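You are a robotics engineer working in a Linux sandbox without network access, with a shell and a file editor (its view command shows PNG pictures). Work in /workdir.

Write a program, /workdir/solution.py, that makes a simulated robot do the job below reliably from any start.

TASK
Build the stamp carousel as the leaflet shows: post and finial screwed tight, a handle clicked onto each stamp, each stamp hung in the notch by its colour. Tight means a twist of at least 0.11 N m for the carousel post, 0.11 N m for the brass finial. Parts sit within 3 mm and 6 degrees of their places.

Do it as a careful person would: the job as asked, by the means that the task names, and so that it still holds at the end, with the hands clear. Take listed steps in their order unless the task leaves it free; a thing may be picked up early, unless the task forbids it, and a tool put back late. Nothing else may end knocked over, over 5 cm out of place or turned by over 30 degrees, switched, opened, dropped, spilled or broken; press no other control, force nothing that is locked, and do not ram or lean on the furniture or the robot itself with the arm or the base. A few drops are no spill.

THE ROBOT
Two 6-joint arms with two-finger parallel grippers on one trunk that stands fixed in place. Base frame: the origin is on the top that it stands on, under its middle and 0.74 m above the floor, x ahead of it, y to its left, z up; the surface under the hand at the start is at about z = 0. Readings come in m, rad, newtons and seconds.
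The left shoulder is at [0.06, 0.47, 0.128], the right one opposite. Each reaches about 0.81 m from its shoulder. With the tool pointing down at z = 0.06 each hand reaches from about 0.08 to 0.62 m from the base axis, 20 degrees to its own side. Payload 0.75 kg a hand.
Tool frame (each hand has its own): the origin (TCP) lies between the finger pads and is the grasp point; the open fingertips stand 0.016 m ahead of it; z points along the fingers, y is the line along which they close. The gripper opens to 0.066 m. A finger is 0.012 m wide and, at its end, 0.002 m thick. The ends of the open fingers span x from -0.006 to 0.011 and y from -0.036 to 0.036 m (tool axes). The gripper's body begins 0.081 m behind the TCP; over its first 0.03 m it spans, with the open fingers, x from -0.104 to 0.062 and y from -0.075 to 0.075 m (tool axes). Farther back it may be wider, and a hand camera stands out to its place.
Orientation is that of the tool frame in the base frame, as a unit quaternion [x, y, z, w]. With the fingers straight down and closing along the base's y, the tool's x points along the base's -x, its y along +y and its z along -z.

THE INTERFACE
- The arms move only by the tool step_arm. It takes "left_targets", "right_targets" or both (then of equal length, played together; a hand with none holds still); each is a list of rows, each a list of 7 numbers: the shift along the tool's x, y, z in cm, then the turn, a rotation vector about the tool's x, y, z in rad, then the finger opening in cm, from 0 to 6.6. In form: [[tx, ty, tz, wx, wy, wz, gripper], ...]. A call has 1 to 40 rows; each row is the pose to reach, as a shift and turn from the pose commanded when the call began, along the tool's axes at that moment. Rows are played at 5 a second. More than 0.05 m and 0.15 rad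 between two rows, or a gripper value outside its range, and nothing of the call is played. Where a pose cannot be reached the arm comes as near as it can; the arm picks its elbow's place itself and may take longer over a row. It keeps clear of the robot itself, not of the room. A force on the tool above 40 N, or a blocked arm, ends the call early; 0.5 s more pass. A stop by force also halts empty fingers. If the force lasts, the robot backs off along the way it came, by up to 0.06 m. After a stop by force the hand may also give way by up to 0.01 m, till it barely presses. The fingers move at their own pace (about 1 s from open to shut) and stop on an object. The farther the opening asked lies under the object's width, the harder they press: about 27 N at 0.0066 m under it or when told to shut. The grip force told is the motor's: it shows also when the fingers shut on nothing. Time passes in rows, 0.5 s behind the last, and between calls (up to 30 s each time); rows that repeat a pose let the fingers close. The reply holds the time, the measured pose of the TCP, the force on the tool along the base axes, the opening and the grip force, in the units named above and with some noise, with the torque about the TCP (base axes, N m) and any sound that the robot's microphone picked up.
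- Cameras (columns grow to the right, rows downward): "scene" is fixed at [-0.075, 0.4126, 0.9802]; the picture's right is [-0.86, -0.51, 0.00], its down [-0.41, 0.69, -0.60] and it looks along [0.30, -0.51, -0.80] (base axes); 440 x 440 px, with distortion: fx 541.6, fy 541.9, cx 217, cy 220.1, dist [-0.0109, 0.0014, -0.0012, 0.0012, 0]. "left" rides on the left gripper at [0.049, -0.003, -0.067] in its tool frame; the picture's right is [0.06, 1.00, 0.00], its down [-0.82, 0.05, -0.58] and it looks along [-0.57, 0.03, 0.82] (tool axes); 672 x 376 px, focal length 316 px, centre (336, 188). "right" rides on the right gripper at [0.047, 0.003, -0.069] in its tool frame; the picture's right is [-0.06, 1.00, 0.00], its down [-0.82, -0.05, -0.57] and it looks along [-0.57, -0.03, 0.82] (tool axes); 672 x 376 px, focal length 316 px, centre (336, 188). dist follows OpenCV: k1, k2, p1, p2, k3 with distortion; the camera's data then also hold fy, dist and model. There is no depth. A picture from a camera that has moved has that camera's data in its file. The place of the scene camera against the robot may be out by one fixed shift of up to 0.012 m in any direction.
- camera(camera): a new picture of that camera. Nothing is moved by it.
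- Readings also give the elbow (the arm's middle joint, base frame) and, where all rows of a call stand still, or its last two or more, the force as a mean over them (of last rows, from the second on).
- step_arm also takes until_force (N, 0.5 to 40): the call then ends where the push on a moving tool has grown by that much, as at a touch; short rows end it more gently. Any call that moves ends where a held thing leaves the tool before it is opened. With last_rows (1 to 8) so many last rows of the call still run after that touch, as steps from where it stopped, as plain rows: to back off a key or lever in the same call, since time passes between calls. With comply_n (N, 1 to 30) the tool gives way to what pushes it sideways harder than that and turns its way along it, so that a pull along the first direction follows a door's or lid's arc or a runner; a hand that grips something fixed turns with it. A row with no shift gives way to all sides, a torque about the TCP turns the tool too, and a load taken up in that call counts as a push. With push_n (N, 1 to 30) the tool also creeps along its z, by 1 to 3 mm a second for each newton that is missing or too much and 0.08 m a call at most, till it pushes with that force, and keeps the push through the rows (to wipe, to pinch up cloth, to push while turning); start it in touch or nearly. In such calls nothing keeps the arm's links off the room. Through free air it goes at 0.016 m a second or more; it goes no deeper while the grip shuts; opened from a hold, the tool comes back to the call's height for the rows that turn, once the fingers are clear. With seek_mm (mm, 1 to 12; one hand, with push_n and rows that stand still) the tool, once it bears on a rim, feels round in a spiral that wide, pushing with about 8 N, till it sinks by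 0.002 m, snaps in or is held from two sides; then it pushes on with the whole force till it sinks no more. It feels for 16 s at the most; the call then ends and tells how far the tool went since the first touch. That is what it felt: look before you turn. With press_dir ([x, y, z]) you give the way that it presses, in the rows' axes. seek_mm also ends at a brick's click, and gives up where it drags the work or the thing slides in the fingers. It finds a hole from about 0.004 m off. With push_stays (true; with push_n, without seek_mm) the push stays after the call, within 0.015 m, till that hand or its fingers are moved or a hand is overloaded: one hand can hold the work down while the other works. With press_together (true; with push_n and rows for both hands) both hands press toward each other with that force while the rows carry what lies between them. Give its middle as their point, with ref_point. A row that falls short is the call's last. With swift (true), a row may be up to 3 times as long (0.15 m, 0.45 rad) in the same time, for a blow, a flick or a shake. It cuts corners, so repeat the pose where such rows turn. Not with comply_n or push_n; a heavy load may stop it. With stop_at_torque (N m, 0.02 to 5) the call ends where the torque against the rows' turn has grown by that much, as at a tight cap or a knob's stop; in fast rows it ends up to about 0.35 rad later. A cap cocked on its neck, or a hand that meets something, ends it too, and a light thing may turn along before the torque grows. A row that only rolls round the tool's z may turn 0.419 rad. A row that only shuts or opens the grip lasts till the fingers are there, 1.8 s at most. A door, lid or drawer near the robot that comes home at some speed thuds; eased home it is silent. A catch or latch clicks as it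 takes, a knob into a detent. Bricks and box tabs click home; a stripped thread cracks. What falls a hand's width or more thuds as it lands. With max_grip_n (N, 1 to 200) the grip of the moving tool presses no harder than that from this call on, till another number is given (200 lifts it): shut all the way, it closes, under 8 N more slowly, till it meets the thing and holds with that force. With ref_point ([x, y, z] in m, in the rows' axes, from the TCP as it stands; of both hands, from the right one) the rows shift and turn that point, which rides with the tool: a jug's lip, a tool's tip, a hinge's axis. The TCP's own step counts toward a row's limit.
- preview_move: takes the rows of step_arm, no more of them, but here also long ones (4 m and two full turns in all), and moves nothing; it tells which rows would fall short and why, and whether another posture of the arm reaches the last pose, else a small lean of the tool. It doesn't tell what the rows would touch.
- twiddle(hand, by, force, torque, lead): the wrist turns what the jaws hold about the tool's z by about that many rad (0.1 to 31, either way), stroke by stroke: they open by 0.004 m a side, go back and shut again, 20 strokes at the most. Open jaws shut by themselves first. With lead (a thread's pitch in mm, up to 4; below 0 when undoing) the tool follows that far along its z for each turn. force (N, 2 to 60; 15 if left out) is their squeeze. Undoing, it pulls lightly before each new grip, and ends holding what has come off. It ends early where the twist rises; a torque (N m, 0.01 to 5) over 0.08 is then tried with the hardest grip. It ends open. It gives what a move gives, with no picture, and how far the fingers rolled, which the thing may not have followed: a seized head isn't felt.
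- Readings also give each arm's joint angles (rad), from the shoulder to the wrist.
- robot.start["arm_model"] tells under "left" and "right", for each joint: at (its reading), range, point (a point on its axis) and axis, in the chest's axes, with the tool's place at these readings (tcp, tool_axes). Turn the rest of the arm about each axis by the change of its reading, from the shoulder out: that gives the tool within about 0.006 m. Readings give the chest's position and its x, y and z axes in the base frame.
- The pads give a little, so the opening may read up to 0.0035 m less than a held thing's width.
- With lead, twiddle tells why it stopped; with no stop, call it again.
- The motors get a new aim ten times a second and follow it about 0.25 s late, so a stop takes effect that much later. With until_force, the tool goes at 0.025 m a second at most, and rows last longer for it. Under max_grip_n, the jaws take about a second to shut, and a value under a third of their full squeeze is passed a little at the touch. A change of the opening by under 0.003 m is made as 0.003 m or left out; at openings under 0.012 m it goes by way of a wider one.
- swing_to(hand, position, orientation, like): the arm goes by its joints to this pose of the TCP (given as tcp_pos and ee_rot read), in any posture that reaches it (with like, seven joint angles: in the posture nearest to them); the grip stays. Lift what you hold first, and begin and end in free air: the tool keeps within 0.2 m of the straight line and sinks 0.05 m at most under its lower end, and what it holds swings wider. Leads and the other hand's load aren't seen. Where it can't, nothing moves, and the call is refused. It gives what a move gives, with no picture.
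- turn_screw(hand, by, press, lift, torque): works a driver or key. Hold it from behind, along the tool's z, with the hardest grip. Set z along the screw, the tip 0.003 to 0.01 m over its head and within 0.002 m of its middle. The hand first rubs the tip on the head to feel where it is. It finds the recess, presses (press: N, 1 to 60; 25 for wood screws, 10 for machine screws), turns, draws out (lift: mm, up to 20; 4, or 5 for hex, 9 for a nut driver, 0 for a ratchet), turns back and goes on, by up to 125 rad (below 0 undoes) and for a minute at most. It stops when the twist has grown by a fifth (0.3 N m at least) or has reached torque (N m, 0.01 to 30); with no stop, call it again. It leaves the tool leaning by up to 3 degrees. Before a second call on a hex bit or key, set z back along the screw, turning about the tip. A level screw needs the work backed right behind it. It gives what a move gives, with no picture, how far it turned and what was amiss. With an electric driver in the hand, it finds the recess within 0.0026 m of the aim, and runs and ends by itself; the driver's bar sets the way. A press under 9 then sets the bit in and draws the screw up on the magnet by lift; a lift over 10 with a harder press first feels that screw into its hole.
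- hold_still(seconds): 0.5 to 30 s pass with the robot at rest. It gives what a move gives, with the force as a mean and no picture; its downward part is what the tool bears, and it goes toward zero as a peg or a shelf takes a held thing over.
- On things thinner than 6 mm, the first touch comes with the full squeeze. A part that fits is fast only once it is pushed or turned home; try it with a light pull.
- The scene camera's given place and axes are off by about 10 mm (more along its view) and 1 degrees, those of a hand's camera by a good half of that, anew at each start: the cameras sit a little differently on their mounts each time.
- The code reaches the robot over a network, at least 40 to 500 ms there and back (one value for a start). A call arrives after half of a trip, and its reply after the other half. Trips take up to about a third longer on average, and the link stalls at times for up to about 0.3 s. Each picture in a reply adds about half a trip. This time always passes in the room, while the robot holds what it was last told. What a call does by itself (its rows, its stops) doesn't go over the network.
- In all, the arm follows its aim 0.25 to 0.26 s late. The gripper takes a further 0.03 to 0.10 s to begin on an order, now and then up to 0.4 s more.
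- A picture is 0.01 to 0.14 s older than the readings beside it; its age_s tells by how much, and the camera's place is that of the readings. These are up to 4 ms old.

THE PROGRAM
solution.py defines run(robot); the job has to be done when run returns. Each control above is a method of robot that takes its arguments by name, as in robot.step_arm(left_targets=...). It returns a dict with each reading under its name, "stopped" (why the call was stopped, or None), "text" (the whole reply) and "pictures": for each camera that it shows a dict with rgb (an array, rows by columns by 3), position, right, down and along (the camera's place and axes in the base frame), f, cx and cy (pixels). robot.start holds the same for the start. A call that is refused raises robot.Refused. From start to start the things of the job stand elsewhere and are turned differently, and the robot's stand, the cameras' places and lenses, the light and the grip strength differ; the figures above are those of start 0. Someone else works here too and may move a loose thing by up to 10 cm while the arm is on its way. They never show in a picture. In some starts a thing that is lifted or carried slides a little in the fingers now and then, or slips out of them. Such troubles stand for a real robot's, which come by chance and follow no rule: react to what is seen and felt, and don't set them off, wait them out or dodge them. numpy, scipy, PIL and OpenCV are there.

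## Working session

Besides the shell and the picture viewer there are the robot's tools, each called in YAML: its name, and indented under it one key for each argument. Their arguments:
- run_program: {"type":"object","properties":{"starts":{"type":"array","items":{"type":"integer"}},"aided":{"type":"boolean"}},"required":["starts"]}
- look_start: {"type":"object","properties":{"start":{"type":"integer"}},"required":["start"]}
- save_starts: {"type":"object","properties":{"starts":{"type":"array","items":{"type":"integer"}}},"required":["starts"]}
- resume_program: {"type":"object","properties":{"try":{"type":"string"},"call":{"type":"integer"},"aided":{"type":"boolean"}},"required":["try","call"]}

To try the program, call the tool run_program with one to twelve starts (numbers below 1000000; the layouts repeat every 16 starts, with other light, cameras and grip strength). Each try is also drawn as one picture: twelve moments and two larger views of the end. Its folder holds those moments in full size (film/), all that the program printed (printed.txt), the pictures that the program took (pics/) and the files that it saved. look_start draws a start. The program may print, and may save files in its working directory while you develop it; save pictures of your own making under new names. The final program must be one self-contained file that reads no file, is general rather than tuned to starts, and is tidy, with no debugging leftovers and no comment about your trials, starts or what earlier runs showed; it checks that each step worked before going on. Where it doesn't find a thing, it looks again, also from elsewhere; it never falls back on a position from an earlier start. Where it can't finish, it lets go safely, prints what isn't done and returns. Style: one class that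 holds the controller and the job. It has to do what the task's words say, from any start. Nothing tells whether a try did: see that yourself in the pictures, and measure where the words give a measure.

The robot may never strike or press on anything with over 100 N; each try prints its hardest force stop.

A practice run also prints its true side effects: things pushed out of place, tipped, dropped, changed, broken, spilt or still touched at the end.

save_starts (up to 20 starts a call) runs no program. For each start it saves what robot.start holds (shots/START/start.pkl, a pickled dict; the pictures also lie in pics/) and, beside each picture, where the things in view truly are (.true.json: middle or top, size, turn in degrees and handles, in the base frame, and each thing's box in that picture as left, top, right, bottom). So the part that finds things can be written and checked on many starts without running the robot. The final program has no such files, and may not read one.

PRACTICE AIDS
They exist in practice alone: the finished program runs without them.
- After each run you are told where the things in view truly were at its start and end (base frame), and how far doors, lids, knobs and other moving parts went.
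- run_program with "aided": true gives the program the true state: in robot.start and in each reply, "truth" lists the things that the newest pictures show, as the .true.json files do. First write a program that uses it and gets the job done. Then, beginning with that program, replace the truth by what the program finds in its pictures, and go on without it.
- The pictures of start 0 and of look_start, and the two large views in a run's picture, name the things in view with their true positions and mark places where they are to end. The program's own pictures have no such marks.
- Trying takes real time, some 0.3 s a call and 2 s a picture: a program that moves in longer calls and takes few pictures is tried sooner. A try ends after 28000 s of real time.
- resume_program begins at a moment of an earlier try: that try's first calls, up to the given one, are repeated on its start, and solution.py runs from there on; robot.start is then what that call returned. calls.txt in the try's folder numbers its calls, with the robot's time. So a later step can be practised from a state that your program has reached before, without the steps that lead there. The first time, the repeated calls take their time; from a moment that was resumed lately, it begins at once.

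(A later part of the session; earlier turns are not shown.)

```bash
cd /workdir; python3 -c "
import json,pickle
for s in range(16):
    d=pickle.load(open(f'shots/{s}/start.pkl','rb'))
    T={}
    print('START',s,'L',d['left_tcp_pos'],'R',d['right_tcp_pos'],'cam',d['pictures']['scene']['position'], 'sh', d['arm_model']['left']['point'][1], d['arm_model']['right']['point'][1])
    t=json.load(open(f'shots/{s}/pics/000_scene.true.json'))['things']
    print('   '+'; '.join(f\"{x['name'].replace('stamp ','').replace('carousel ','').replace(' block','')[:4]} {x['centre'][0]},{x['centre'][1]}\"+(f\",{x['centre'][2]} t{x['tilt']}\" if 'handle' in x['name'] else '') for x in t))
print(set((x['name'],tuple(x['size'])) for s in range(16) for x in json.load(open(f'shots/{s}/pics/000_scene.true.json'))['things']))
"
```

```text
START 0 L [0.3956, 0.4696, 0.2537] R [0.3446, -0.3612, 0.2599] cam [-0.075   0.4126  0.9802] sh [0.06, 0.47, 0.0] [0.06, -0.47, 0.0]
   foot 0.264,-0.175; whee 0.423,-0.415; red 0.218,-0.015; yell 0.277,0.067; gree 0.165,-0.31; blue 0.198,0.078; purp 0.199,0.152; pink 0.455,0.105; post 0.259,-0.339; bras 0.289,-0.423; hand 0.418,0.02,0.022 t86; hand 0.356,0.0,0.012 t87; hand 0.415,-0.115,0.012 t85; hand 0.544,0.075,0.011 t86; hand 0.465,-0.011,0.038 t0; hand 0.48,-0.158,0.011 t86
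START 1 L [0.395, 0.4695, 0.2032] R [0.3186, -0.3374, 0.3329] cam [-0.2438  0.5358  0.7836] sh [0.06, 0.47, 0.0] [0.06, -0.47, 0.0]
   foot 0.341,-0.211; whee 0.391,-0.445; red 0.184,-0.231; yell 0.228,0.069; gree 0.315,0.077; blue 0.602,0.069; purp 0.203,-0.052; pink 0.265,-0.103; post 0.254,-0.358; bras 0.201,-0.319; hand 0.351,0.085,0.012 t87; hand 0.366,-0.025,0.012 t85; hand 0.421,-0.105,0.011 t86; hand 0.48,0.06,0.038 t0; hand 0.48,0.005,0.038 t0; hand 0.516,-0.076,0.011 t86
START 2 L [0.3513, 0.0332, 0.2097] R [0.3895, -0.411, 0.291] cam [-0.0152 -0.6246  0.8333] sh [0.06, 0.47, 0.0] [0.06, -0.47, 0.0]
   foot 0.424,-0.227; whee 0.386,-0.415; red 0.536,0.141; yell 0.254,-0.129; gree 0.192,-0.112; blue 0.203,-0.023; purp 0.185,0.083; pink 0.351,0.196; post 0.149,-0.212; hand 0.346,0.126,0.019 t71; hand 0.305,0.053,0.012 t85; hand 0.335,-0.055,0.011 t86; hand 0.418,0.105,0.038 t0; hand 0.424,0.05,0.038 t0; hand 0.448,-0.091,0.011 t86; peg  0.394,0.047
START 3 L [0.2875, 0.0001, 0.2091] R [0.3366, -0.2921, 0.2526] cam [-0.0435  0.8139  0.9697] sh [0.06, 0.47, 0.0] [0.06, -0.47, 0.0]
   foot 0.357,-0.179; whee 0.355,-0.38; red 0.282,0.123; yell 0.341,0.059; blue 0.172,-0.173; pink 0.479,-0.154; post 0.181,-0.26; bras 0.083,-0.303; hand 0.423,0.116,0.016 t102; hand 0.428,0.045,0.021 t86; hand 0.412,-0.035,0.022 t85; hand 0.485,0.201,0.011 t86; hand 0.506,0.005,0.016 t102; hand 0.518,-0.027,0.016 t100; peg  0.448,0.023; lett 0.265,0.255
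START 4 L [0.3465, 0.0629, 0.2097] R [0.3086, -0.2823, 0.3275] cam [-0.3901  0.5726  0.9478] sh [0.06, 0.47, 0.0] [0.06, -0.47, 0.0]
   foot 0.24,-0.161; whee 0.374,-0.399; red 0.178,0.119; yell 0.558,0.162; gree 0.279,0.038; blue 0.436,-0.231; purp 0.195,-0.029; pink 0.27,0.173; post 0.245,-0.302; bras 0.184,-0.363; hand 0.342,0.13,0.011 t86; hand 0.391,0.061,0.038 t0; hand 0.315,-0.028,0.011 t86; hand 0.447,0.104,0.021 t86; hand 0.46,0.044,0.022 t85; hand 0.474,-0.108,0.011 t86
START 5 L [0.3508, 0.0347, 0.2095] R [0.3484, -0.2913, 0.2827] cam [-0.2984 -0.6969  1.0802] sh [0.06, 0.47, 0.0] [0.06, -0.47, 0.0]
   foot 0.372,-0.138; whee 0.364,-0.301; red 0.564,0.164; yell 0.134,0.093; gree 0.289,0.141; blue 0.288,0.027; purp 0.487,-0.153; pink 0.212,-0.113; post 0.176,-0.261; hand 0.383,0.202,0.011 t86; hand 0.388,0.061,0.019 t71; hand 0.365,-0.027,0.012 t86; hand 0.494,0.106,0.022 t86; hand 0.48,0.055,0.038 t0; hand 0.48,0.0,0.038 t0; peg  0.45,0.055
START 6 L [0.352, 0.0241, 0.2114] R [0.3132, -0.2767, 0.3136] cam [ 0.0671 -0.9014  0.6579] sh [0.06, 0.47, 0.0] [0.06, -0.47, 0.0]
   foot 0.344,-0.138; whee 0.336,-0.422; red 0.298,0.117; yell 0.274,-0.005; gree 0.121,-0.008; blue 0.303,0.185; purp 0.2,0.043; pink 0.175,-0.104; post 0.175,-0.192; bras 0.071,-0.184; hand 0.385,0.191,0.012 t85; hand 0.362,0.076,0.012 t85; hand 0.367,-0.006,0.011 t86; hand 0.47,0.097,0.022 t86; hand 0.443,0.031,0.022 t86; hand 0.455,-0.093,0.012 t85
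START 7 L [0.3478, 0.0574, 0.209] R [0.2999, -0.1868, 0.3038] cam [-0.5402  0.6149  0.8604] sh [0.06, 0.47, 0.0] [0.06, -0.47, 0.0]
   foot 0.335,-0.145; whee 0.36,-0.337; red 0.325,0.2; yell 0.218,0.009; gree 0.35,-0.03; blue 0.433,-0.072; purp 0.181,0.078; pink 0.465,-0.222; post 0.189,-0.209; bras 0.075,-0.181; hand 0.36,0.114,0.011 t86; hand 0.42,0.055,0.038 t0; hand 0.455,-0.044,0.011 t86; hand 0.48,0.183,0.011 t86; hand 0.48,0.055,0.038 t0; hand 0.508,-0.065,0.011 t86
START 8 L [0.3966, 0.4697, 0.2817] R [0.3844, -0.4177, 0.2869] cam [-0.0816  0.5588  0.9477] sh [0.06, 0.47, 0.0] [0.06, -0.47, 0.0]
   foot 0.31,-0.251; whee 0.402,-0.497; red 0.306,-0.149; yell 0.234,0.046; gree 0.074,-0.143; blue 0.288,-0.064; purp 0.21,-0.343; pink 0.169,-0.161; post 0.24,-0.405; bras 0.204,-0.49; hand 0.388,0.023,0.016 t102; hand 0.404,-0.022,0.038 t0; hand 0.379,-0.089,0.021 t86; hand 0.51,-0.003,0.019 t71; hand 0.462,-0.036,0.038 t0; hand 0.458,-0.189,0.012 t86
START 9 L [0.3441, 0.0736, 0.2103] R [0.3551, -0.2193, 0.2122] cam [-0.3269 -0.7279  1.0596] sh [0.06, 0.47, 0.0] [0.06, -0.47, 0.0]
   foot 0.3,-0.111; whee 0.31,-0.332; red 0.182,0.163; yell 0.445,0.225; gree 0.061,-0.155; blue 0.439,0.109; purp 0.404,-0.193; pink 0.148,0.004; post 0.127,-0.197; hand 0.309,0.125,0.019 t71; hand 0.299,0.052,0.038 t0; hand 0.32,0.006,0.022 t85; hand 0.511,0.129,0.012 t85; hand 0.359,0.058,0.038 t0; hand 0.414,-0.012,0.012 t85; peg  0.329,0.055
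START 10 L [0.2856, 0.0406, 0.2624] R [0.3222, -0.2662, 0.256] cam [ 0.0694 -0.8881  0.746 ] sh [0.06, 0.47, 0.0] [0.06, -0.47, 0.0]
   foot 0.395,-0.182; whee 0.329,-0.432; red 0.178,-0.235; yell 0.254,-0.096; blue 0.188,-0.136; purp 0.394,0.179; pink 0.576,0.16; post 0.27,-0.21; bras 0.097,-0.291; hand 0.346,0.075,0.011 t86; hand 0.417,0.052,0.038 t0; hand 0.429,-0.043,0.016 t102; hand 0.487,0.1,0.021 t85; hand 0.527,0.026,0.012 t86; hand 0.509,-0.052,0.011 t86; peg  0.447,0.053
START 11 L [0.2884, -0.007, 0.2098] R [0.3232, -0.3564, 0.3019] cam [-0.3152 -0.9689  1.3968] sh [0.06, 0.47, 0.0] [0.06, -0.47, 0.0]
   foot 0.216,-0.148; whee 0.365,-0.352; red 0.226,-0.015; yell 0.351,-0.067; gree 0.387,-0.174; blue 0.359,0.189; purp 0.135,0.078; pink 0.208,0.055; post 0.392,-0.236; hand 0.312,0.076,0.011 t86; hand 0.307,-0.014,0.012 t86; hand 0.5,0.138,0.016 t102; hand 0.465,0.077,0.022 t85; hand 0.445,-0.07,0.011 t86; peg  0.45,0.055; lett 0.265,0.255
START 12 L [0.3478, 0.0535, 0.2098] R [0.268, -0.231, 0.3101] cam [ 0.0353 -0.3386  1.0557] sh [0.06, 0.47, 0.0] [0.06, -0.47, 0.0]
   foot 0.336,-0.135; whee 0.418,-0.407; red 0.452,-0.262; yell 0.159,-0.12; gree 0.155,-0.317; blue 0.243,0.159; purp 0.253,0.091; pink 0.414,0.193; post 0.219,-0.233; bras 0.242,-0.423; hand 0.361,0.07,0.012 t85; hand 0.318,0.047,0.011 t86; hand 0.451,0.009,0.021 t86; hand 0.48,0.11,0.038 t0; hand 0.48,0.055,0.038 t0; hand 0.492,-0.111,0.012 t85
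START 13 L [0.3513, 0.0322, 0.2092] R [0.3248, -0.2633, 0.289] cam [-0.5923 -1.0456  1.2186] sh [0.06, 0.47, 0.0] [0.06, -0.47, 0.0]
   foot 0.427,-0.189; whee 0.391,-0.401; red 0.228,-0.061; yell 0.304,-0.077; gree 0.204,0.151; blue 0.272,0.132; purp 0.591,0.145; pink 0.256,0.045; post 0.193,-0.176; bras 0.206,-0.3; hand 0.409,0.18,0.011 t86; hand 0.361,0.108,0.022 t85; hand 0.372,-0.039,0.011 t86; hand 0.428,0.124,0.038 t0; hand 0.446,0.074,0.021 t86; hand 0.405,-0.02,0.016 t102
START 14 L [0.3458, 0.0678, 0.2338] R [0.276, -0.2214, 0.329] cam [ 0.0516 -0.91    0.6196] sh [0.06, 0.47, 0.0] [0.06, -0.47, 0.0]
   foot 0.378,-0.143; whee 0.348,-0.432; red 0.176,0.213; yell 0.148,0.028; gree 0.358,0.185; blue 0.119,-0.069; purp 0.232,0.028; pink 0.27,-0.283; post 0.359,-0.311; hand 0.362,0.115,0.011 t86; hand 0.425,0.065,0.022 t85; hand 0.351,0.025,0.011 t86; hand 0.538,0.109,0.011 t86; hand 0.48,0.055,0.038 t0; hand 0.495,-0.066,0.011 t86; peg  0.45,0.055
START 15 L [0.2876, 0.0063, 0.2095] R [0.3291, -0.441, 0.2756] cam [-0.1849  0.2603  0.8243] sh [0.06, 0.47, 0.0] [0.06, -0.47, 0.0]
   foot 0.105,-0.16; whee 0.37,-0.342; red 0.359,-0.184; yell 0.55,0.065; gree 0.238,-0.197; blue 0.288,0.141; purp 0.109,0.01; pink 0.262,-0.096; post 0.219,-0.316; bras 0.13,-0.367; hand 0.331,0.108,0.011 t86; hand 0.286,0.005,0.012 t85; hand 0.354,-0.103,0.011 t86; hand 0.404,0.114,0.012 t87; hand 0.437,0.048,0.022 t85; hand 0.419,-0.109,0.011 t86
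{('pink stamp block', (0.036, 0.036, 0.029)), ('brass finial', (0.025, 0.025, 0.027)), ('yellow stamp block', (0.036, 0.036, 0.029)), ('carousel foot', (0.12, 0.12, 0.038)), ('green stamp block', (0.036, 0.036, 0.029)), ('stamp handle', (0.025, 0.025, 0.056)), ('blue stamp block', (0.036, 0.036, 0.029)), ('carousel wheel', (0.151, 0.151, 0.024)), ('letter u block', (0.024, 0.034, 0.023)), ('carousel post', (0.026, 0.026, 0.106)), ('purple stamp block', (0.036, 0.036, 0.029)), ('red stamp block', (0.036, 0.036, 0.029)), ('peg board', (0.16, 0.115, 0.018))}
```

```bash
cd /workdir; cat > solution.py <<'EOF'
import numpy as np, pickle, time, os, sys
from scipy.spatial.transform import Rotation as Rot
from PIL import Image

DOWN=np.array([[-1,0,0],[0,1,0],[0,0,-1.]])
def ori(yaw=0,pitch=0):
    return Rot.from_euler('z',yaw,degrees=True).as_matrix()@Rot.from_euler('y',-pitch,degrees=True).as_matrix()@DOWN
def run(robot):
    print(os.getcwd(), sys.version, os.listdir('.'), [m for m in dir(robot) if not m.startswith('_')])
    log=[]
    st=robot.start
    def go(h,p,R):
        nonlocal st
        p0=np.array(st[h+'_tcp_pos']);R0=Rot.from_quat(st[h+'_ee_rot']).as_matrix()
        d=R0.T@(np.array(p)-p0); w=Rot.from_matrix(R0.T@R).as_rotvec()
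        n=int(max(2,np.ceil(np.linalg.norm(d)/0.03),np.ceil(np.linalg.norm(w)/0.12)))
        rows=[list(d*100*(i+1)/n)+list(w*(i+1)/n)+[6.6] for i in range(n)]
        rows+= [rows[-1]]*2
        t=time.time()
        st=robot.step_arm(**{h+'_targets':rows})
        print('real',time.time()-t,list(st.get('pictures',{}).keys()))
        print('goal',p, Rot.from_matrix(R).as_quat().round(3)); 
        if len(log)<1: print(st['text']); print(st.keys())
        else: print(st[h+'_tcp_pos'],st[h+'_ee_rot'],st[h+'_contact_force'],st['clock'])
        t=time.time()
        c=robot.camera(camera=h)
        print('real cam',time.time()-t,list(c.get('pictures',{}).keys()))
        if len(log)<1: print(c['text']); print(c.keys())
        log.append((st,c))
    go('right',[0.40,-0.2,0.25],ori(0,10))
    go('right',[0.42,-0.2,0.18],ori(0,20))
    go('right',[0.47,-0.15,0.16],ori(0,20))
    go('right',[0.47,-0.27,0.16],ori(0,20))
    go('right',[0.38,-0.40,0.08],ori(0,0))
    go('right',[0.3,-0.3,0.2],ori(0,0))
    go('right',[0.24,-0.175,0.10],ori(0,0))
    go('right',[0.38,-0.10,0.08],ori(0,0))
    go('right',[0.20,-0.03,0.08],ori(45,0))
    pickle.dump(log,open('log.pkl','wb'))
EOF
```

```text
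(no output)
```

run_program:
  starts: [0]
  aided: true

```text
start 0: the program ran to its end; ended at 20 s after 18 calls; force stops 0; side effects: none; picture: runs/003_start0/film.png
truly, at the start (base frame, m): carousel foot middle [0.264, -0.175, 0.019], turned 45.0 degrees; carousel wheel middle [0.423, -0.415, 0.012], turned 5.0 degrees; red stamp block middle [0.218, -0.015, 0.015], turned 58.0 degrees; yellow stamp block middle [0.277, 0.067, 0.015], turned -104.0 degrees; green stamp block middle [0.165, -0.31, 0.015], turned 108.0 degrees; blue stamp block middle [0.198, 0.078, 0.015], turned -26.0 degrees; purple stamp block middle [0.199, 0.152, 0.015], turned -133.0 degrees; pink stamp block middle [0.455, 0.105, 0.015], turned -94.0 degrees; carousel post middle [0.259, -0.339, 0.053], turned 105.0 degrees; brass finial middle [0.289, -0.423, 0.014], turned -102.0 degrees; stamp handle middle [0.418, 0.02, 0.022], turned 13.0 degrees; stamp handle middle [0.356, 0.0, 0.012], turned 159.0 degrees; stamp handle middle [0.415, -0.115, 0.012], turned -99.0 degrees; stamp handle middle [0.544, 0.075, 0.011], turned 159.0 degrees; stamp handle middle [0.465, -0.011, 0.038], turned 90.0 degrees; stamp handle middle [0.48, -0.158, 0.011], turned -60.0 degrees
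truly, at the end (base frame, m): carousel foot middle [0.264, -0.175, 0.019], turned 45.0 degrees; carousel wheel middle [0.423, -0.415, 0.012], turned 5.0 degrees; red stamp block middle [0.218, -0.015, 0.015], turned 58.0 degrees; yellow stamp block middle [0.277, 0.067, 0.015], turned -104.0 degrees; green stamp block middle [0.165, -0.31, 0.015], turned 108.0 degrees; blue stamp block middle [0.198, 0.078, 0.015], turned -26.0 degrees; purple stamp block middle [0.199, 0.152, 0.015], turned -133.0 degrees; pink stamp block middle [0.455, 0.105, 0.015], turned -94.0 degrees; stamp handle middle [0.418, 0.02, 0.022], turned 13.0 degrees; stamp handle middle [0.356, 0.0, 0.012], turned 159.0 degrees; stamp handle middle [0.415, -0.115, 0.012], turned -99.0 degrees; stamp handle middle [0.544, 0.075, 0.011], turned 159.0 degrees; stamp handle middle [0.465, -0.011, 0.038], turned 90.0 degrees; stamp handle middle [0.48, -0.158, 0.011], turned -60.0 degrees; peg board middle [0.435, -0.011, 0.009], turned -90.0 degrees; letter u block middle [0.265, 0.205, 0.012], turned -88.0 degrees
ght_contact_force: [-3.6, -3.2, -2.4]
right_mean force: [-3.25, -3.21, -1.98]
right_torque: [-0.01, 0.12, 0.02]
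right_grip_width: 0.0659
right_gripper_force: 0.1
right_joint angles: [0.73, 0.171, 0.0, 1.295, -0.12, 1.553, 0.721]
right_elbow: [0.142, -0.397, 0.4129]
right joints allow a turn about the tool's z of: [2.269, -3.665]
chest position: [0.0001, 0.0, 0.1283]
chest axes: [[1.0, 0.0, 0.0], [0.0, 1.0, 0.0], [0.0, 0.0, 1.0]]
dict_keys(['stopped', 'text', 'clock', 'left_tcp_pos', 'left_ee_rot', 'left_contact_force', 'left_mean force', 'left_torque', 'left_grip_width', 'left_gripper_force', 'left_joint angles', 'left_elbow', 'right_tcp_pos', 'right_ee_rot', 'right_contact_force', 'right_mean force', 'right_torque', 'right_grip_width', 'right_gripper_force', 'right_joint angles', 'right_elbow', "right joints allow a turn about the tool's z of", 'chest position', 'chest axes', 'truth', 'pictures'])
real cam 1.1817257404327393 ['right']
taken
dict_keys(['stopped', 'text', 'taken', 'truth', 'pictures'])
real 2.0940351486206055 []
goal [0.42, -0.2, 0.18] [0.    0.985 0.    0.174]
[0.4229, -0.1989, 0.1745] [0.0, 0.986, -0.002, 0.167] [4.5, 3.7, 1.2] 4.1
real cam 1.205148458480835 ['right']
real 2.0121910572052 []
goal [0.47, -0.15, 0.16] [0.    0.985 0.    0.174]
[0.4677, -0.1517, 0.1683] [0.0, 0.983, 0.003, 0.182] [-4.7, -3.8, -1.7] 5.9
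real cam 1.8173139095306396 ['right']
real 2.262200117111206 []
goal [0.47, -0.27, 0.16] [0.    0.985 0.    0.174]
[0.4725, -0.2676, 0.1508] [-0.001, 0.986, -0.003, 0.166] [4.8, 3.5, 0.3] 7.9
real cam 1.0735938549041748 ['right']
real 2.7204113006591797 []
goal [0.38, -0.4, 0.08] [0. 1. 0. 0.]
[0.3819, -0.3992, 0.0831] [0.002, 1.0, 0.006, 0.006] [4.4, 1.2, -1.4] 10.3
real cam 1.0153675079345703 ['right']
real 2.7504541873931885 []
goal [0.3, -0.3, 0.2] [0. 1. 0. 0.]
[0.2971, -0.3015, 0.1973] [-0.001, 1.0, -0.004, -0.003] [0.0, -0.4, -2.7] 12.8
real cam 1.7204504013061523 ['right']
real 2.735074281692505 []
goal [0.24, -0.175, 0.1] [0. 1. 0. 0.]
[0.2401, -0.1766, 0.1046] [0.003, 1.0, 0.002, 0.006] [-2.0, -3.2, 0.5] 15.2
real cam 1.2370059490203857 ['right']
real 2.6544132232666016 []
goal [0.38, -0.1, 0.08] [0. 1. 0. 0.]
[0.3792, -0.0982, 0.0798] [-0.004, 1.0, -0.001, 0.001] [-4.7, -4.6, -0.3] 17.6
real cam 1.08992338180542 ['right']
real 2.8654074668884277 []
goal [0.2, -0.03, 0.08] [-0.383  0.924  0.     0.   ]
[0.2016, -0.0292, 0.0717] [-0.382, 0.924, -0.01, -0.006] [0.7, 3.2, -1.2] 20.2
real cam 1.784590482711792 ['right']
```

```bash
cd /workdir; ls runs/003_start0 runs/003_start0/pics runs/003_start0/film; head -30 runs/003_start0/printed.txt; cat runs/003_start0/calls.txt | head; cat > mont.py <<'EOF'
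import sys
from PIL import Image, ImageDraw
def mont(files,out,cols=2,scale=1,rot=False,crop=None):
    ims=[Image.open(f).convert('RGB') for f in files]
    if crop: ims=[i.crop(crop) for i in ims]
    if rot: ims=[i.rotate(180) for i in ims]
    ims=[i.resize((int(i.width*scale),int(i.height*scale)),Image.LANCZOS) for i in ims]
    w=max(i.width for i in ims);h=max(i.height for i in ims)
    W=Image.new('RGB',(w*cols,h*((len(ims)+cols-1)//cols)))
    for k,i in enumerate(ims):
        ImageDraw.Draw(i).text((3,3),files[k].split('/')[-1],fill=(255,0,255))
        W.paste(i,((k%cols)*w,(k//cols)*h))
    W.save(out)
if __name__=='__main__':
    import argparse
    p=argparse.ArgumentParser();p.add_argument('files',nargs='+');p.add_argument('-o',default='v/m.png');p.add_argument('-c',type=int,default=2);p.add_argument('-s',type=float,default=1);p.add_argument('-r',action='store_true');p.add_argument('-x',type=int,nargs=4)
    a=p.parse_args();mont(a.files,a.o,a.c,a.s,a.r,a.x)
EOF
python3 mont.py -r -c 3 $(ls runs/003_start0/pics/*right.png | tail -9)
```

```text
runs/003_start0:
calls.txt
film
film.png
log.pkl
pics
printed.txt
solution.py

runs/003_start0/film:
00_0s.png
01_0s.png
02_6s.png
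03_6s.png
04_6s.png
05_13s.png
06_13s.png
07_20s.png
08_20s.png
09_20s.png
10_20s.png
11_20s.png

runs/003_start0/pics:
000_left.json
000_left.png
000_right.json
000_right.png
000_scene.json
000_scene.png
002_right.json
002_right.png
004_right.json
004_right.png
007_right.json
007_right.png
009_right.json
009_right.png
011_right.json
011_right.png
014_right.json
014_right.png
016_right.json
016_right.png
018_right.json
018_right.png
021_right.json
021_right.png
/workdir/runs/003_start0 3.13.15 (main, Aug  5 2026, 12:25:43) [GCC 15.3.0] ['.link', 'solution.py', 'printed.txt', 'pics'] ['Refused', 'start']
real 2.7012407779693604 []
goal [0.4, -0.2, 0.25] [0.    0.996 0.    0.087]
clock: 2.2
left_tcp_pos: [0.3955, 0.4696, 0.2535]
left_ee_rot: [0.0, 1.0, 0.001, -0.008]
left_contact_force: [1.9, -0.6, 1.5]
left_mean force: [2.08, -0.13, 1.25]
left_torque: [-0.07, 0.1, 0.01]
left_grip_width: 0.0659
left_gripper_force: 0.0
left_joint angles: [0.002, -0.066, 0.0, 1.564, -0.002, 1.66, 0.002]
left_elbow: [0.0999, 0.47, 0.4309]
right_tcp_pos: [0.3985, -0.2002, 0.2479]
right_ee_rot: [0.0, 0.996, -0.005, 0.085]
right_contact_force: [-3.6, -3.2, -2.4]
right_mean force: [-3.25, -3.21, -1.98]
right_torque: [-0.01, 0.12, 0.02]
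right_grip_width: 0.0659
right_gripper_force: 0.1
right_joint angles: [0.73, 0.171, 0.0, 1.295, -0.12, 1.553, 0.721]
right_elbow: [0.142, -0.397, 0.4129]
right joints allow a turn about the tool's z of: [2.269, -3.665]
chest position: [0.0001, 0.0, 0.1283]
chest axes: [[1.0, 0.0, 0.0], [0.0, 1.0, 0.0], [0.0, 0.0, 1.0]]
dict_keys(['stopped', 'text', 'clock', 'left_tcp_pos', 'left_ee_rot', 'left_contact_force', 'left_mean force', 'left_torque', 'left_grip_width', 'left_gripper_force', 'left_joint angles', 'left_elbow', 'right_tcp_pos', 'right_ee_rot', 'right_contact_force', 'right_mean force', 'right_torque', 'right_grip_width', 'right_gripper_force', 'right_joint angles', 'right_elbow', "right joints allow a turn about the tool's z of", 'chest position', 'chest axes', 'truth', 'pictures'])
real cam 1.1817257404327393 ['right']
taken
dict_keys(['stopped', 'text', 'taken', 'truth', 'pictures'])
real 2.0940351486206055 []
1 2.2 s step_arm
2 2.4 s camera
3 4.1 s step_arm
4 4.2 s camera
5 5.9 s step_arm
6 6.1 s camera
7 7.9 s step_arm
8 8.1 s camera
9 10.3 s step_arm
10 10.5 s camera
```

View /workdir/v/m.png

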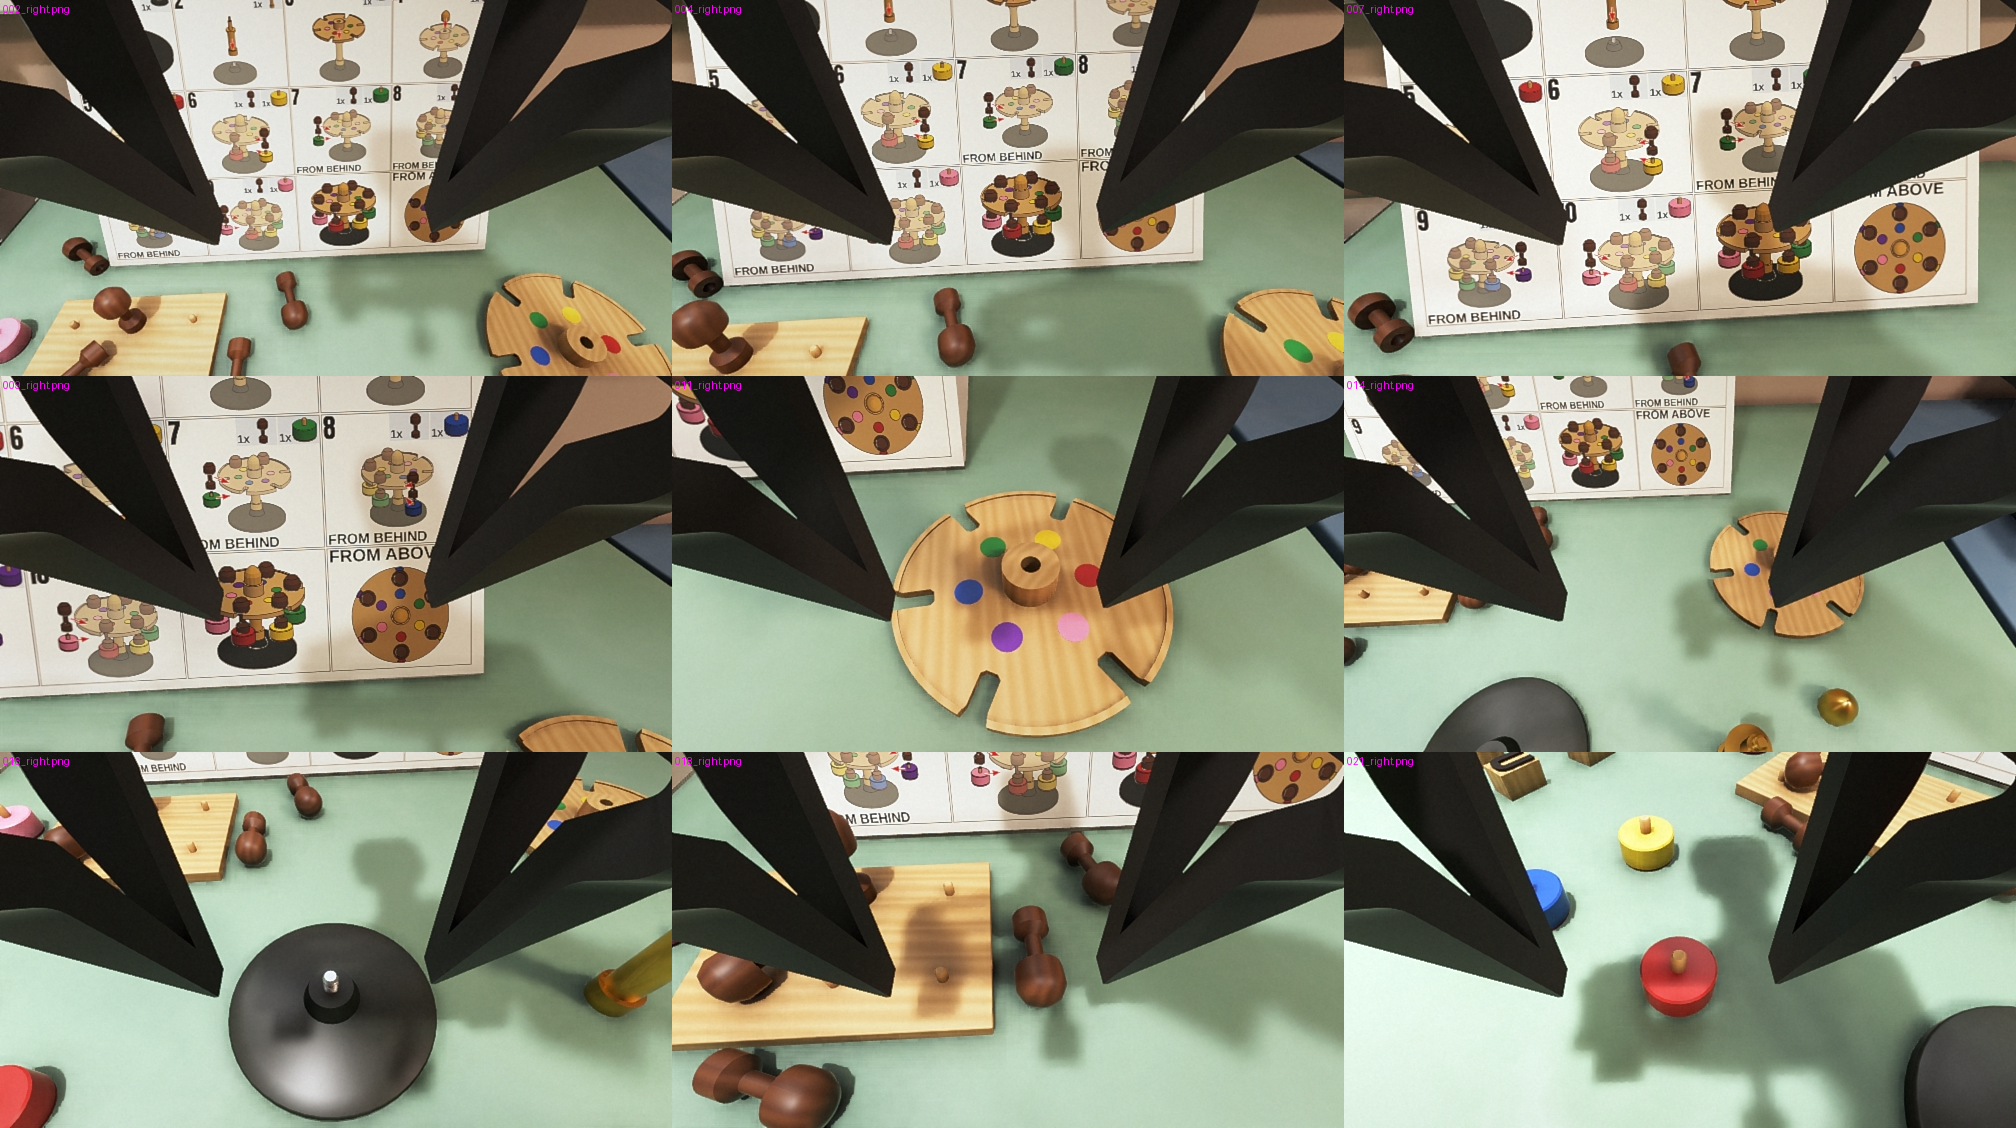

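```bash
cd /workdir; python3 -c "
from PIL import Image
P='runs/003_start0/pics/'
def c(f,box,s): 
    i=Image.open(P+f).rotate(180).crop(box); return i.resize((i.width*s,i.height*s),Image.BICUBIC)
W=Image.new('RGB',(1900,1500))
W.paste(c('011_right.png',(210,100,510,370),3),(0,0))
W.paste(c('007_right.png',(190,60,470,310),3),(900,0))
W.paste(c('018_right.png',(0,60,470,376),2),(0,820))
W.paste(c('016_right.png',(280,200,380,290),4),(950,780))
W.paste(c('021_right.png',(280,170,380,280),4),(1400,780))
W.paste(c('014_right.png',(360,290,540,376),4),(950,1150))
W.save('v/m.png')
"
```

```text
(no output)
```

View /workdir/v/m.png

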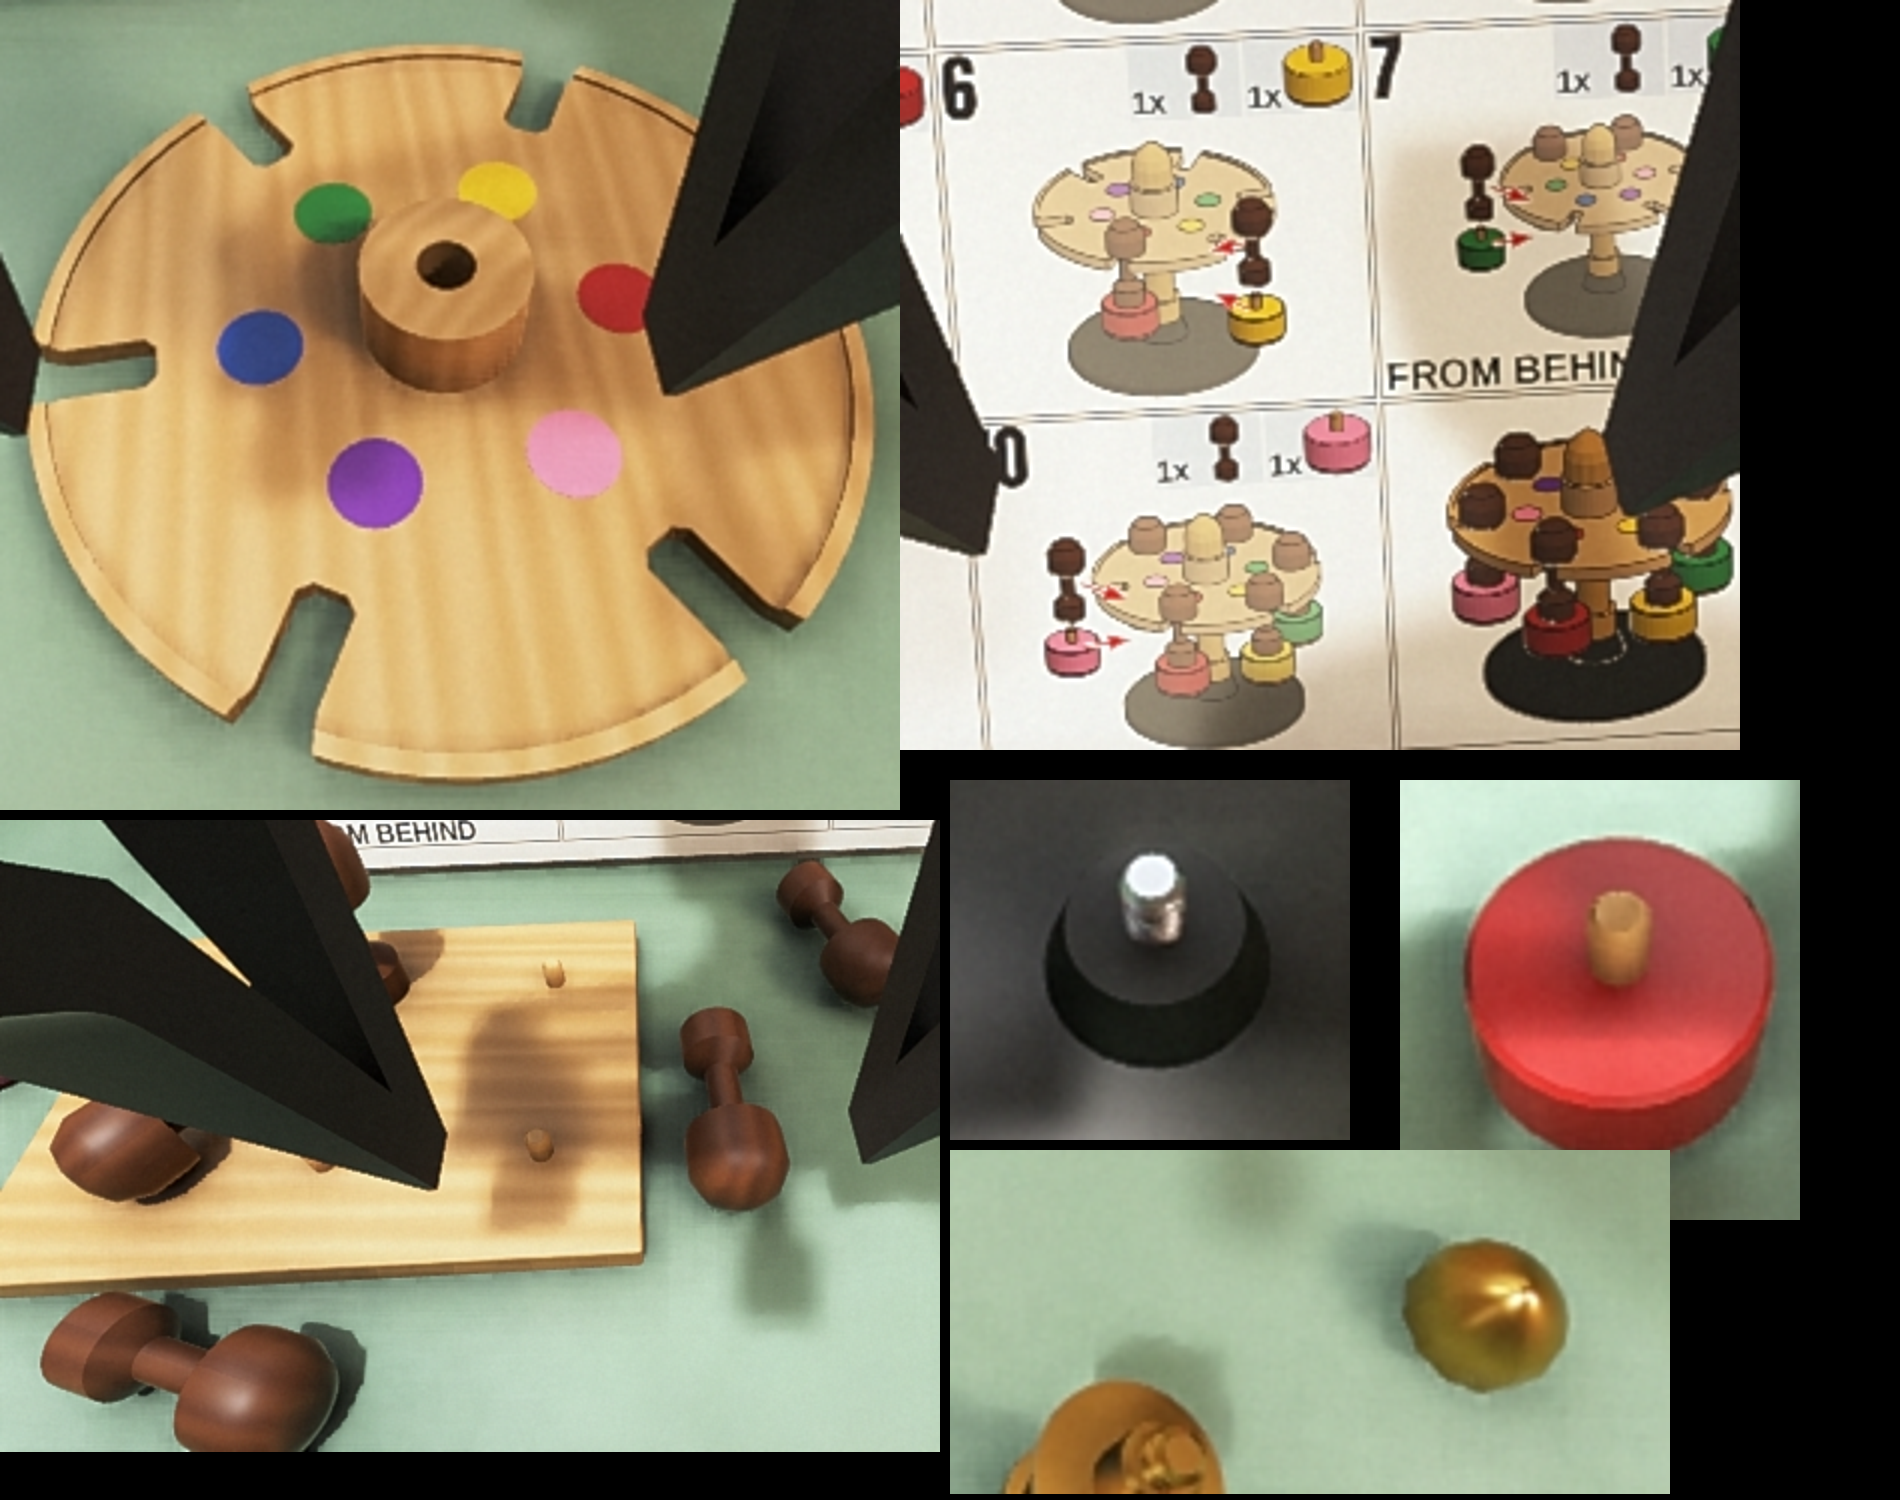

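View /workdir/runs/003_start0/film.png

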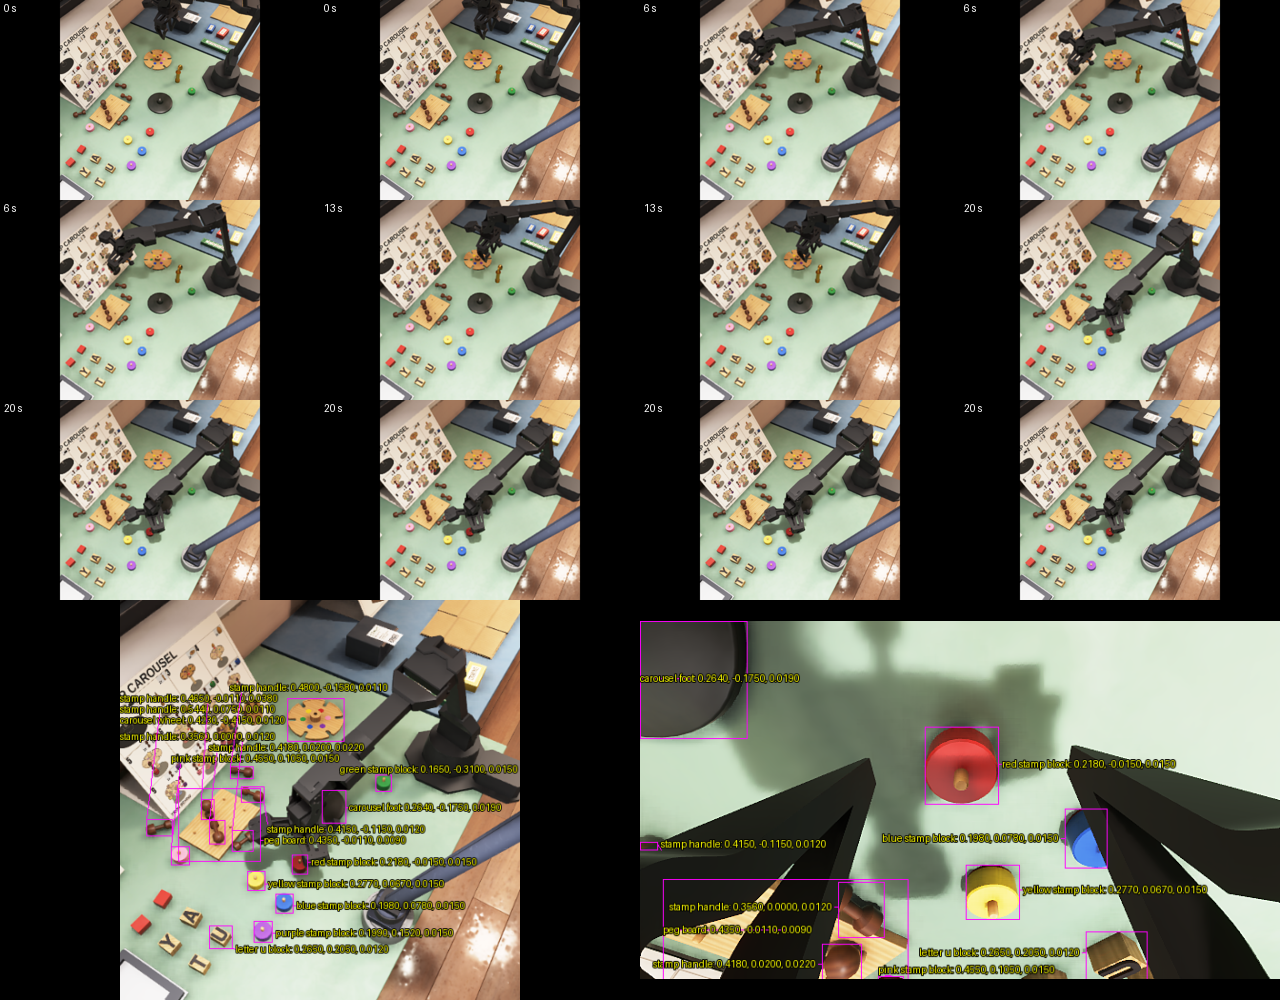

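```bash
cd /workdir; pip list 2>/dev/null | head -40; which gcc g++ cc; cat > kin.py <<'EOF'
import numpy as np
from scipy.spatial.transform import Rotation as Rot
IDX=[0,1,3,4,5,6]
def rv(v): return Rot.from_rotvec(v).as_matrix()
class Arm:
    def __init__(s,start,h):
        m=start['arm_model'][h]; c=np.array(start['chest position'])
        s.at=np.array(m['at'])[IDX]; s.pt=np.array(m['point'])[IDX]+c; s.ax=np.array(m['axis'])[IDX]; s.ax/=np.linalg.norm(s.ax,axis=1)[:,None]
        s.tcp=np.array(m['tcp'])+c; s.R=Rot.from_matrix(np.array(m['tool_axes']).T).as_matrix(); s.range=np.array(m['range'])[IDX]
    def fk(s,q,full=False):
        R=np.eye(3);t=np.zeros(3);P=[];A=[]
        for i in range(6):
            P.append(R@s.pt[i]+t);A.append(R@s.ax[i])
            Ri=rv(s.ax[i]*(q[i]-s.at[i])); t=t+R@(s.pt[i]-Ri@s.pt[i]); R=R@Ri
        if full: return R@s.tcp+t,R@s.R,np.array(P),np.array(A)
        return R@s.tcp+t,R@s.R
EOF
python3 -c "
import pickle,numpy as np
from kin import *
np.set_printoptions(precision=4,suppress=True)
s=pickle.load(open('shots/0/start.pkl','rb'));a=Arm(s,'right')
for st,c in pickle.load(open('runs/003_start0/log.pkl','rb')):
    q=np.array(st['right_joint angles'])[IDX];p,R=a.fk(q)
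    Rr=Rot.from_quat(st['right_ee_rot']).as_matrix();pr=np.array(st['right_tcp_pos'])
    pic=c['pictures']['right'];Rc=np.array([pic['right'],pic['down'],pic['along']]).T
    print(q,(p-pr)*1000,np.degrees(Rot.from_matrix(R@Rr.T).as_rotvec()).round(2),(Rr.T@(pic['position']-pr)*1000).round(1),np.degrees(Rot.from_matrix(Rr.T@Rc).as_rotvec()).round(2))
for k in range(16):
    s=pickle.load(open(f'shots/{k}/start.pkl','rb'))
    o=[]
    for h in ['left','right']:
        Rr=Rot.from_quat(s[h+'_ee_rot']).as_matrix();pr=np.array(s[h+'_tcp_pos'])
        pic=s['pictures'][h];Rc=np.array([pic['right'],pic['down'],pic['along']]).T
        o+=[(Rr.T@(pic['position']-pr)*1000).round(1),np.degrees(Rot.from_matrix(Rr.T@Rc).as_rotvec()).round(1),pic['f'],pic.get('dist')]
    print(k,*o)
"
```

```text
[ 0.73   0.171  1.295 -0.12   1.553  0.721] [-0.2149  0.766   0.4699] [ 0.07 -0.09  0.18] [ 47.1   3.1 -68. ] [-26.94 -28.55  90.08]
[ 0.74   0.162  1.581 -0.246  1.162  0.812] [-0.0033 -0.267   0.1481] [ 0.04  0.09 -0.08] [ 46.9   2.9 -68.4] [-26.85 -28.46  90.26]
[ 0.756  0.368  1.307 -0.26   1.201  0.817] [-0.0535  0.1728  0.8031] [ 0.11 -0.02  0.03] [ 47.    2.9 -68.1] [-26.9  -28.53  90.23]
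[ 0.531  0.176  1.641 -0.197  1.045  0.604] [-0.2713  0.4439  0.6048] [ 0.09 -0.02 -0.02] [ 47.    3.1 -68.4] [-26.88 -28.52  90.17]
[0.211 0.014 2.059 0.012 1.054 0.208] [0.1029 0.3253 0.2271] [ 0.07 -0.04  0.02] [ 47.2   2.9 -68.3] [-26.91 -28.51  90.17]
[ 0.621 -0.213  1.908 -0.003  1.457  0.618] [-0.4336  0.0104 -0.0943] [-0.03  0.01  0.03] [ 47.1   2.9 -68. ] [-26.92 -28.63  90.1 ]
[ 1.025  0.03   1.958 -0.009  1.145  1.033] [0.2711 0.197  0.4936] [-0.06 -0.01  0.05] [ 47.1   3.1 -68.5] [-26.84 -28.55  90.07]
[ 0.862  0.52   1.319 -0.002  1.302  0.855] [0.2787 0.0722 0.0102] [ 0.06 -0.03 -0.07] [ 46.9   3.  -68.2] [-26.91 -28.57  90.26]
[ 1.262  0.452  1.459 -0.003  1.251  0.478] [-0.1507  0.5157  0.6564] [ 0.18 -0.02  0.01] [ 46.8   2.7 -68.6] [-26.97 -28.59  90.17]
0 [ 48.7  -3.1 -66.1] [-28.1 -26.5  83.6] 316.4 None [ 46.8   2.7 -68.3] [-26.8 -28.5  90.2] 316.4 None
1 [ 47.2  -2.1 -67.6] [-28.1 -26.5  83.7] 316.4 None [ 47.2   3.2 -68.1] [-26.9 -28.5  90.2] 316.4 None
2 [ 46.   -2.8 -67.6] [-28.  -26.4  83.6] 316.4 None [ 47.    3.1 -68. ] [-26.9 -28.6  90.3] 316.4 None
3 [ 46.2  -3.3 -67.2] [-28.  -26.4  83.7] 316.4 None [ 46.7   3.1 -68.5] [-26.8 -28.5  90.2] 316.4 None
4 [ 47.3  -3.5 -67.6] [-28.  -26.3  83.7] 316.4 None [ 46.8   2.2 -68.8] [-26.8 -28.5  90.2] 316.4 None
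5 [ 47.3  -2.2 -67.3] [-28.1 -26.5  83.5] 316.4 None [ 47.3   2.8 -68.4] [-27.  -28.5  90.2] 316.4 None
6 [ 47.2  -1.8 -67.1] [-28.1 -26.4  83.6] 316.4 None [ 47.3   3.1 -68.5] [-26.8 -28.4  90.3] 316.4 None
7 [ 47.4  -2.7 -67.6] [-28.  -26.3  83.6] 316.4 None [ 46.8   2.7 -68.4] [-26.7 -28.4  90.2] 316.4 None
8 [ 46.1  -3.2 -67.4] [-28.  -26.5  83.6] 316.4 None [ 47.    2.9 -68.3] [-26.9 -28.6  90.1] 316.4 None
9 [ 46.2  -2.4 -67.5] [-28.1 -26.6  83.7] 316.4 None [ 47.    3.1 -68.3] [-26.8 -28.6  90.3] 316.4 None
10 [ 47.5  -2.5 -67.6] [-27.9 -26.5  83.6] 316.4 None [ 47.3   3.  -68. ] [-26.8 -28.6  90.3] 316.4 None
11 [ 46.5  -3.6 -67.4] [-28.  -26.5  83.6] 316.4 None [ 46.7   2.6 -68.2] [-26.9 -28.5  90.2] 316.4 None
12 [ 46.3  -2.6 -67.6] [-28.  -26.4  83.6] 316.4 None [ 47.    3.2 -68.4] [-26.8 -28.5  90.2] 316.4 None
13 [ 47.3  -2.3 -67.9] [-28.1 -26.5  83.6] 316.4 None [ 47.1   2.7 -68.5] [-26.9 -28.6  90.2] 316.4 None
14 [ 46.5  -3.  -67.6] [-28.1 -26.4  83.6] 316.4 None [ 46.9   2.9 -68.4] [-26.9 -28.6  90.1] 316.4 None
15 [ 47.8  -3.1 -67.5] [-28.  -26.4  83.6] 316.4 None [ 47.3   2.5 -68.3] [-26.9 -28.5  90.2] 316.4 Nonewhich: no gcc in (/usr/local/sbin:/usr/local/bin:/usr/sbin:/usr/bin:/sbin:/bin)
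which: no g++ in (/usr/local/sbin:/usr/local/bin:/usr/sbin:/usr/bin:/sbin:/bin)
which: no cc in (/usr/local/sbin:/usr/local/bin:/usr/sbin:/usr/bin:/sbin:/bin)
```

```bash
cd /workdir; python3 mont.py -r -c 4 -s 0.7 $(for i in 0 1 2 3 4 5 6 7 8 9 10 11 12 13 14 15; do echo shots/$i/pics/000_left.png; done)
```

```text
(no output)
```

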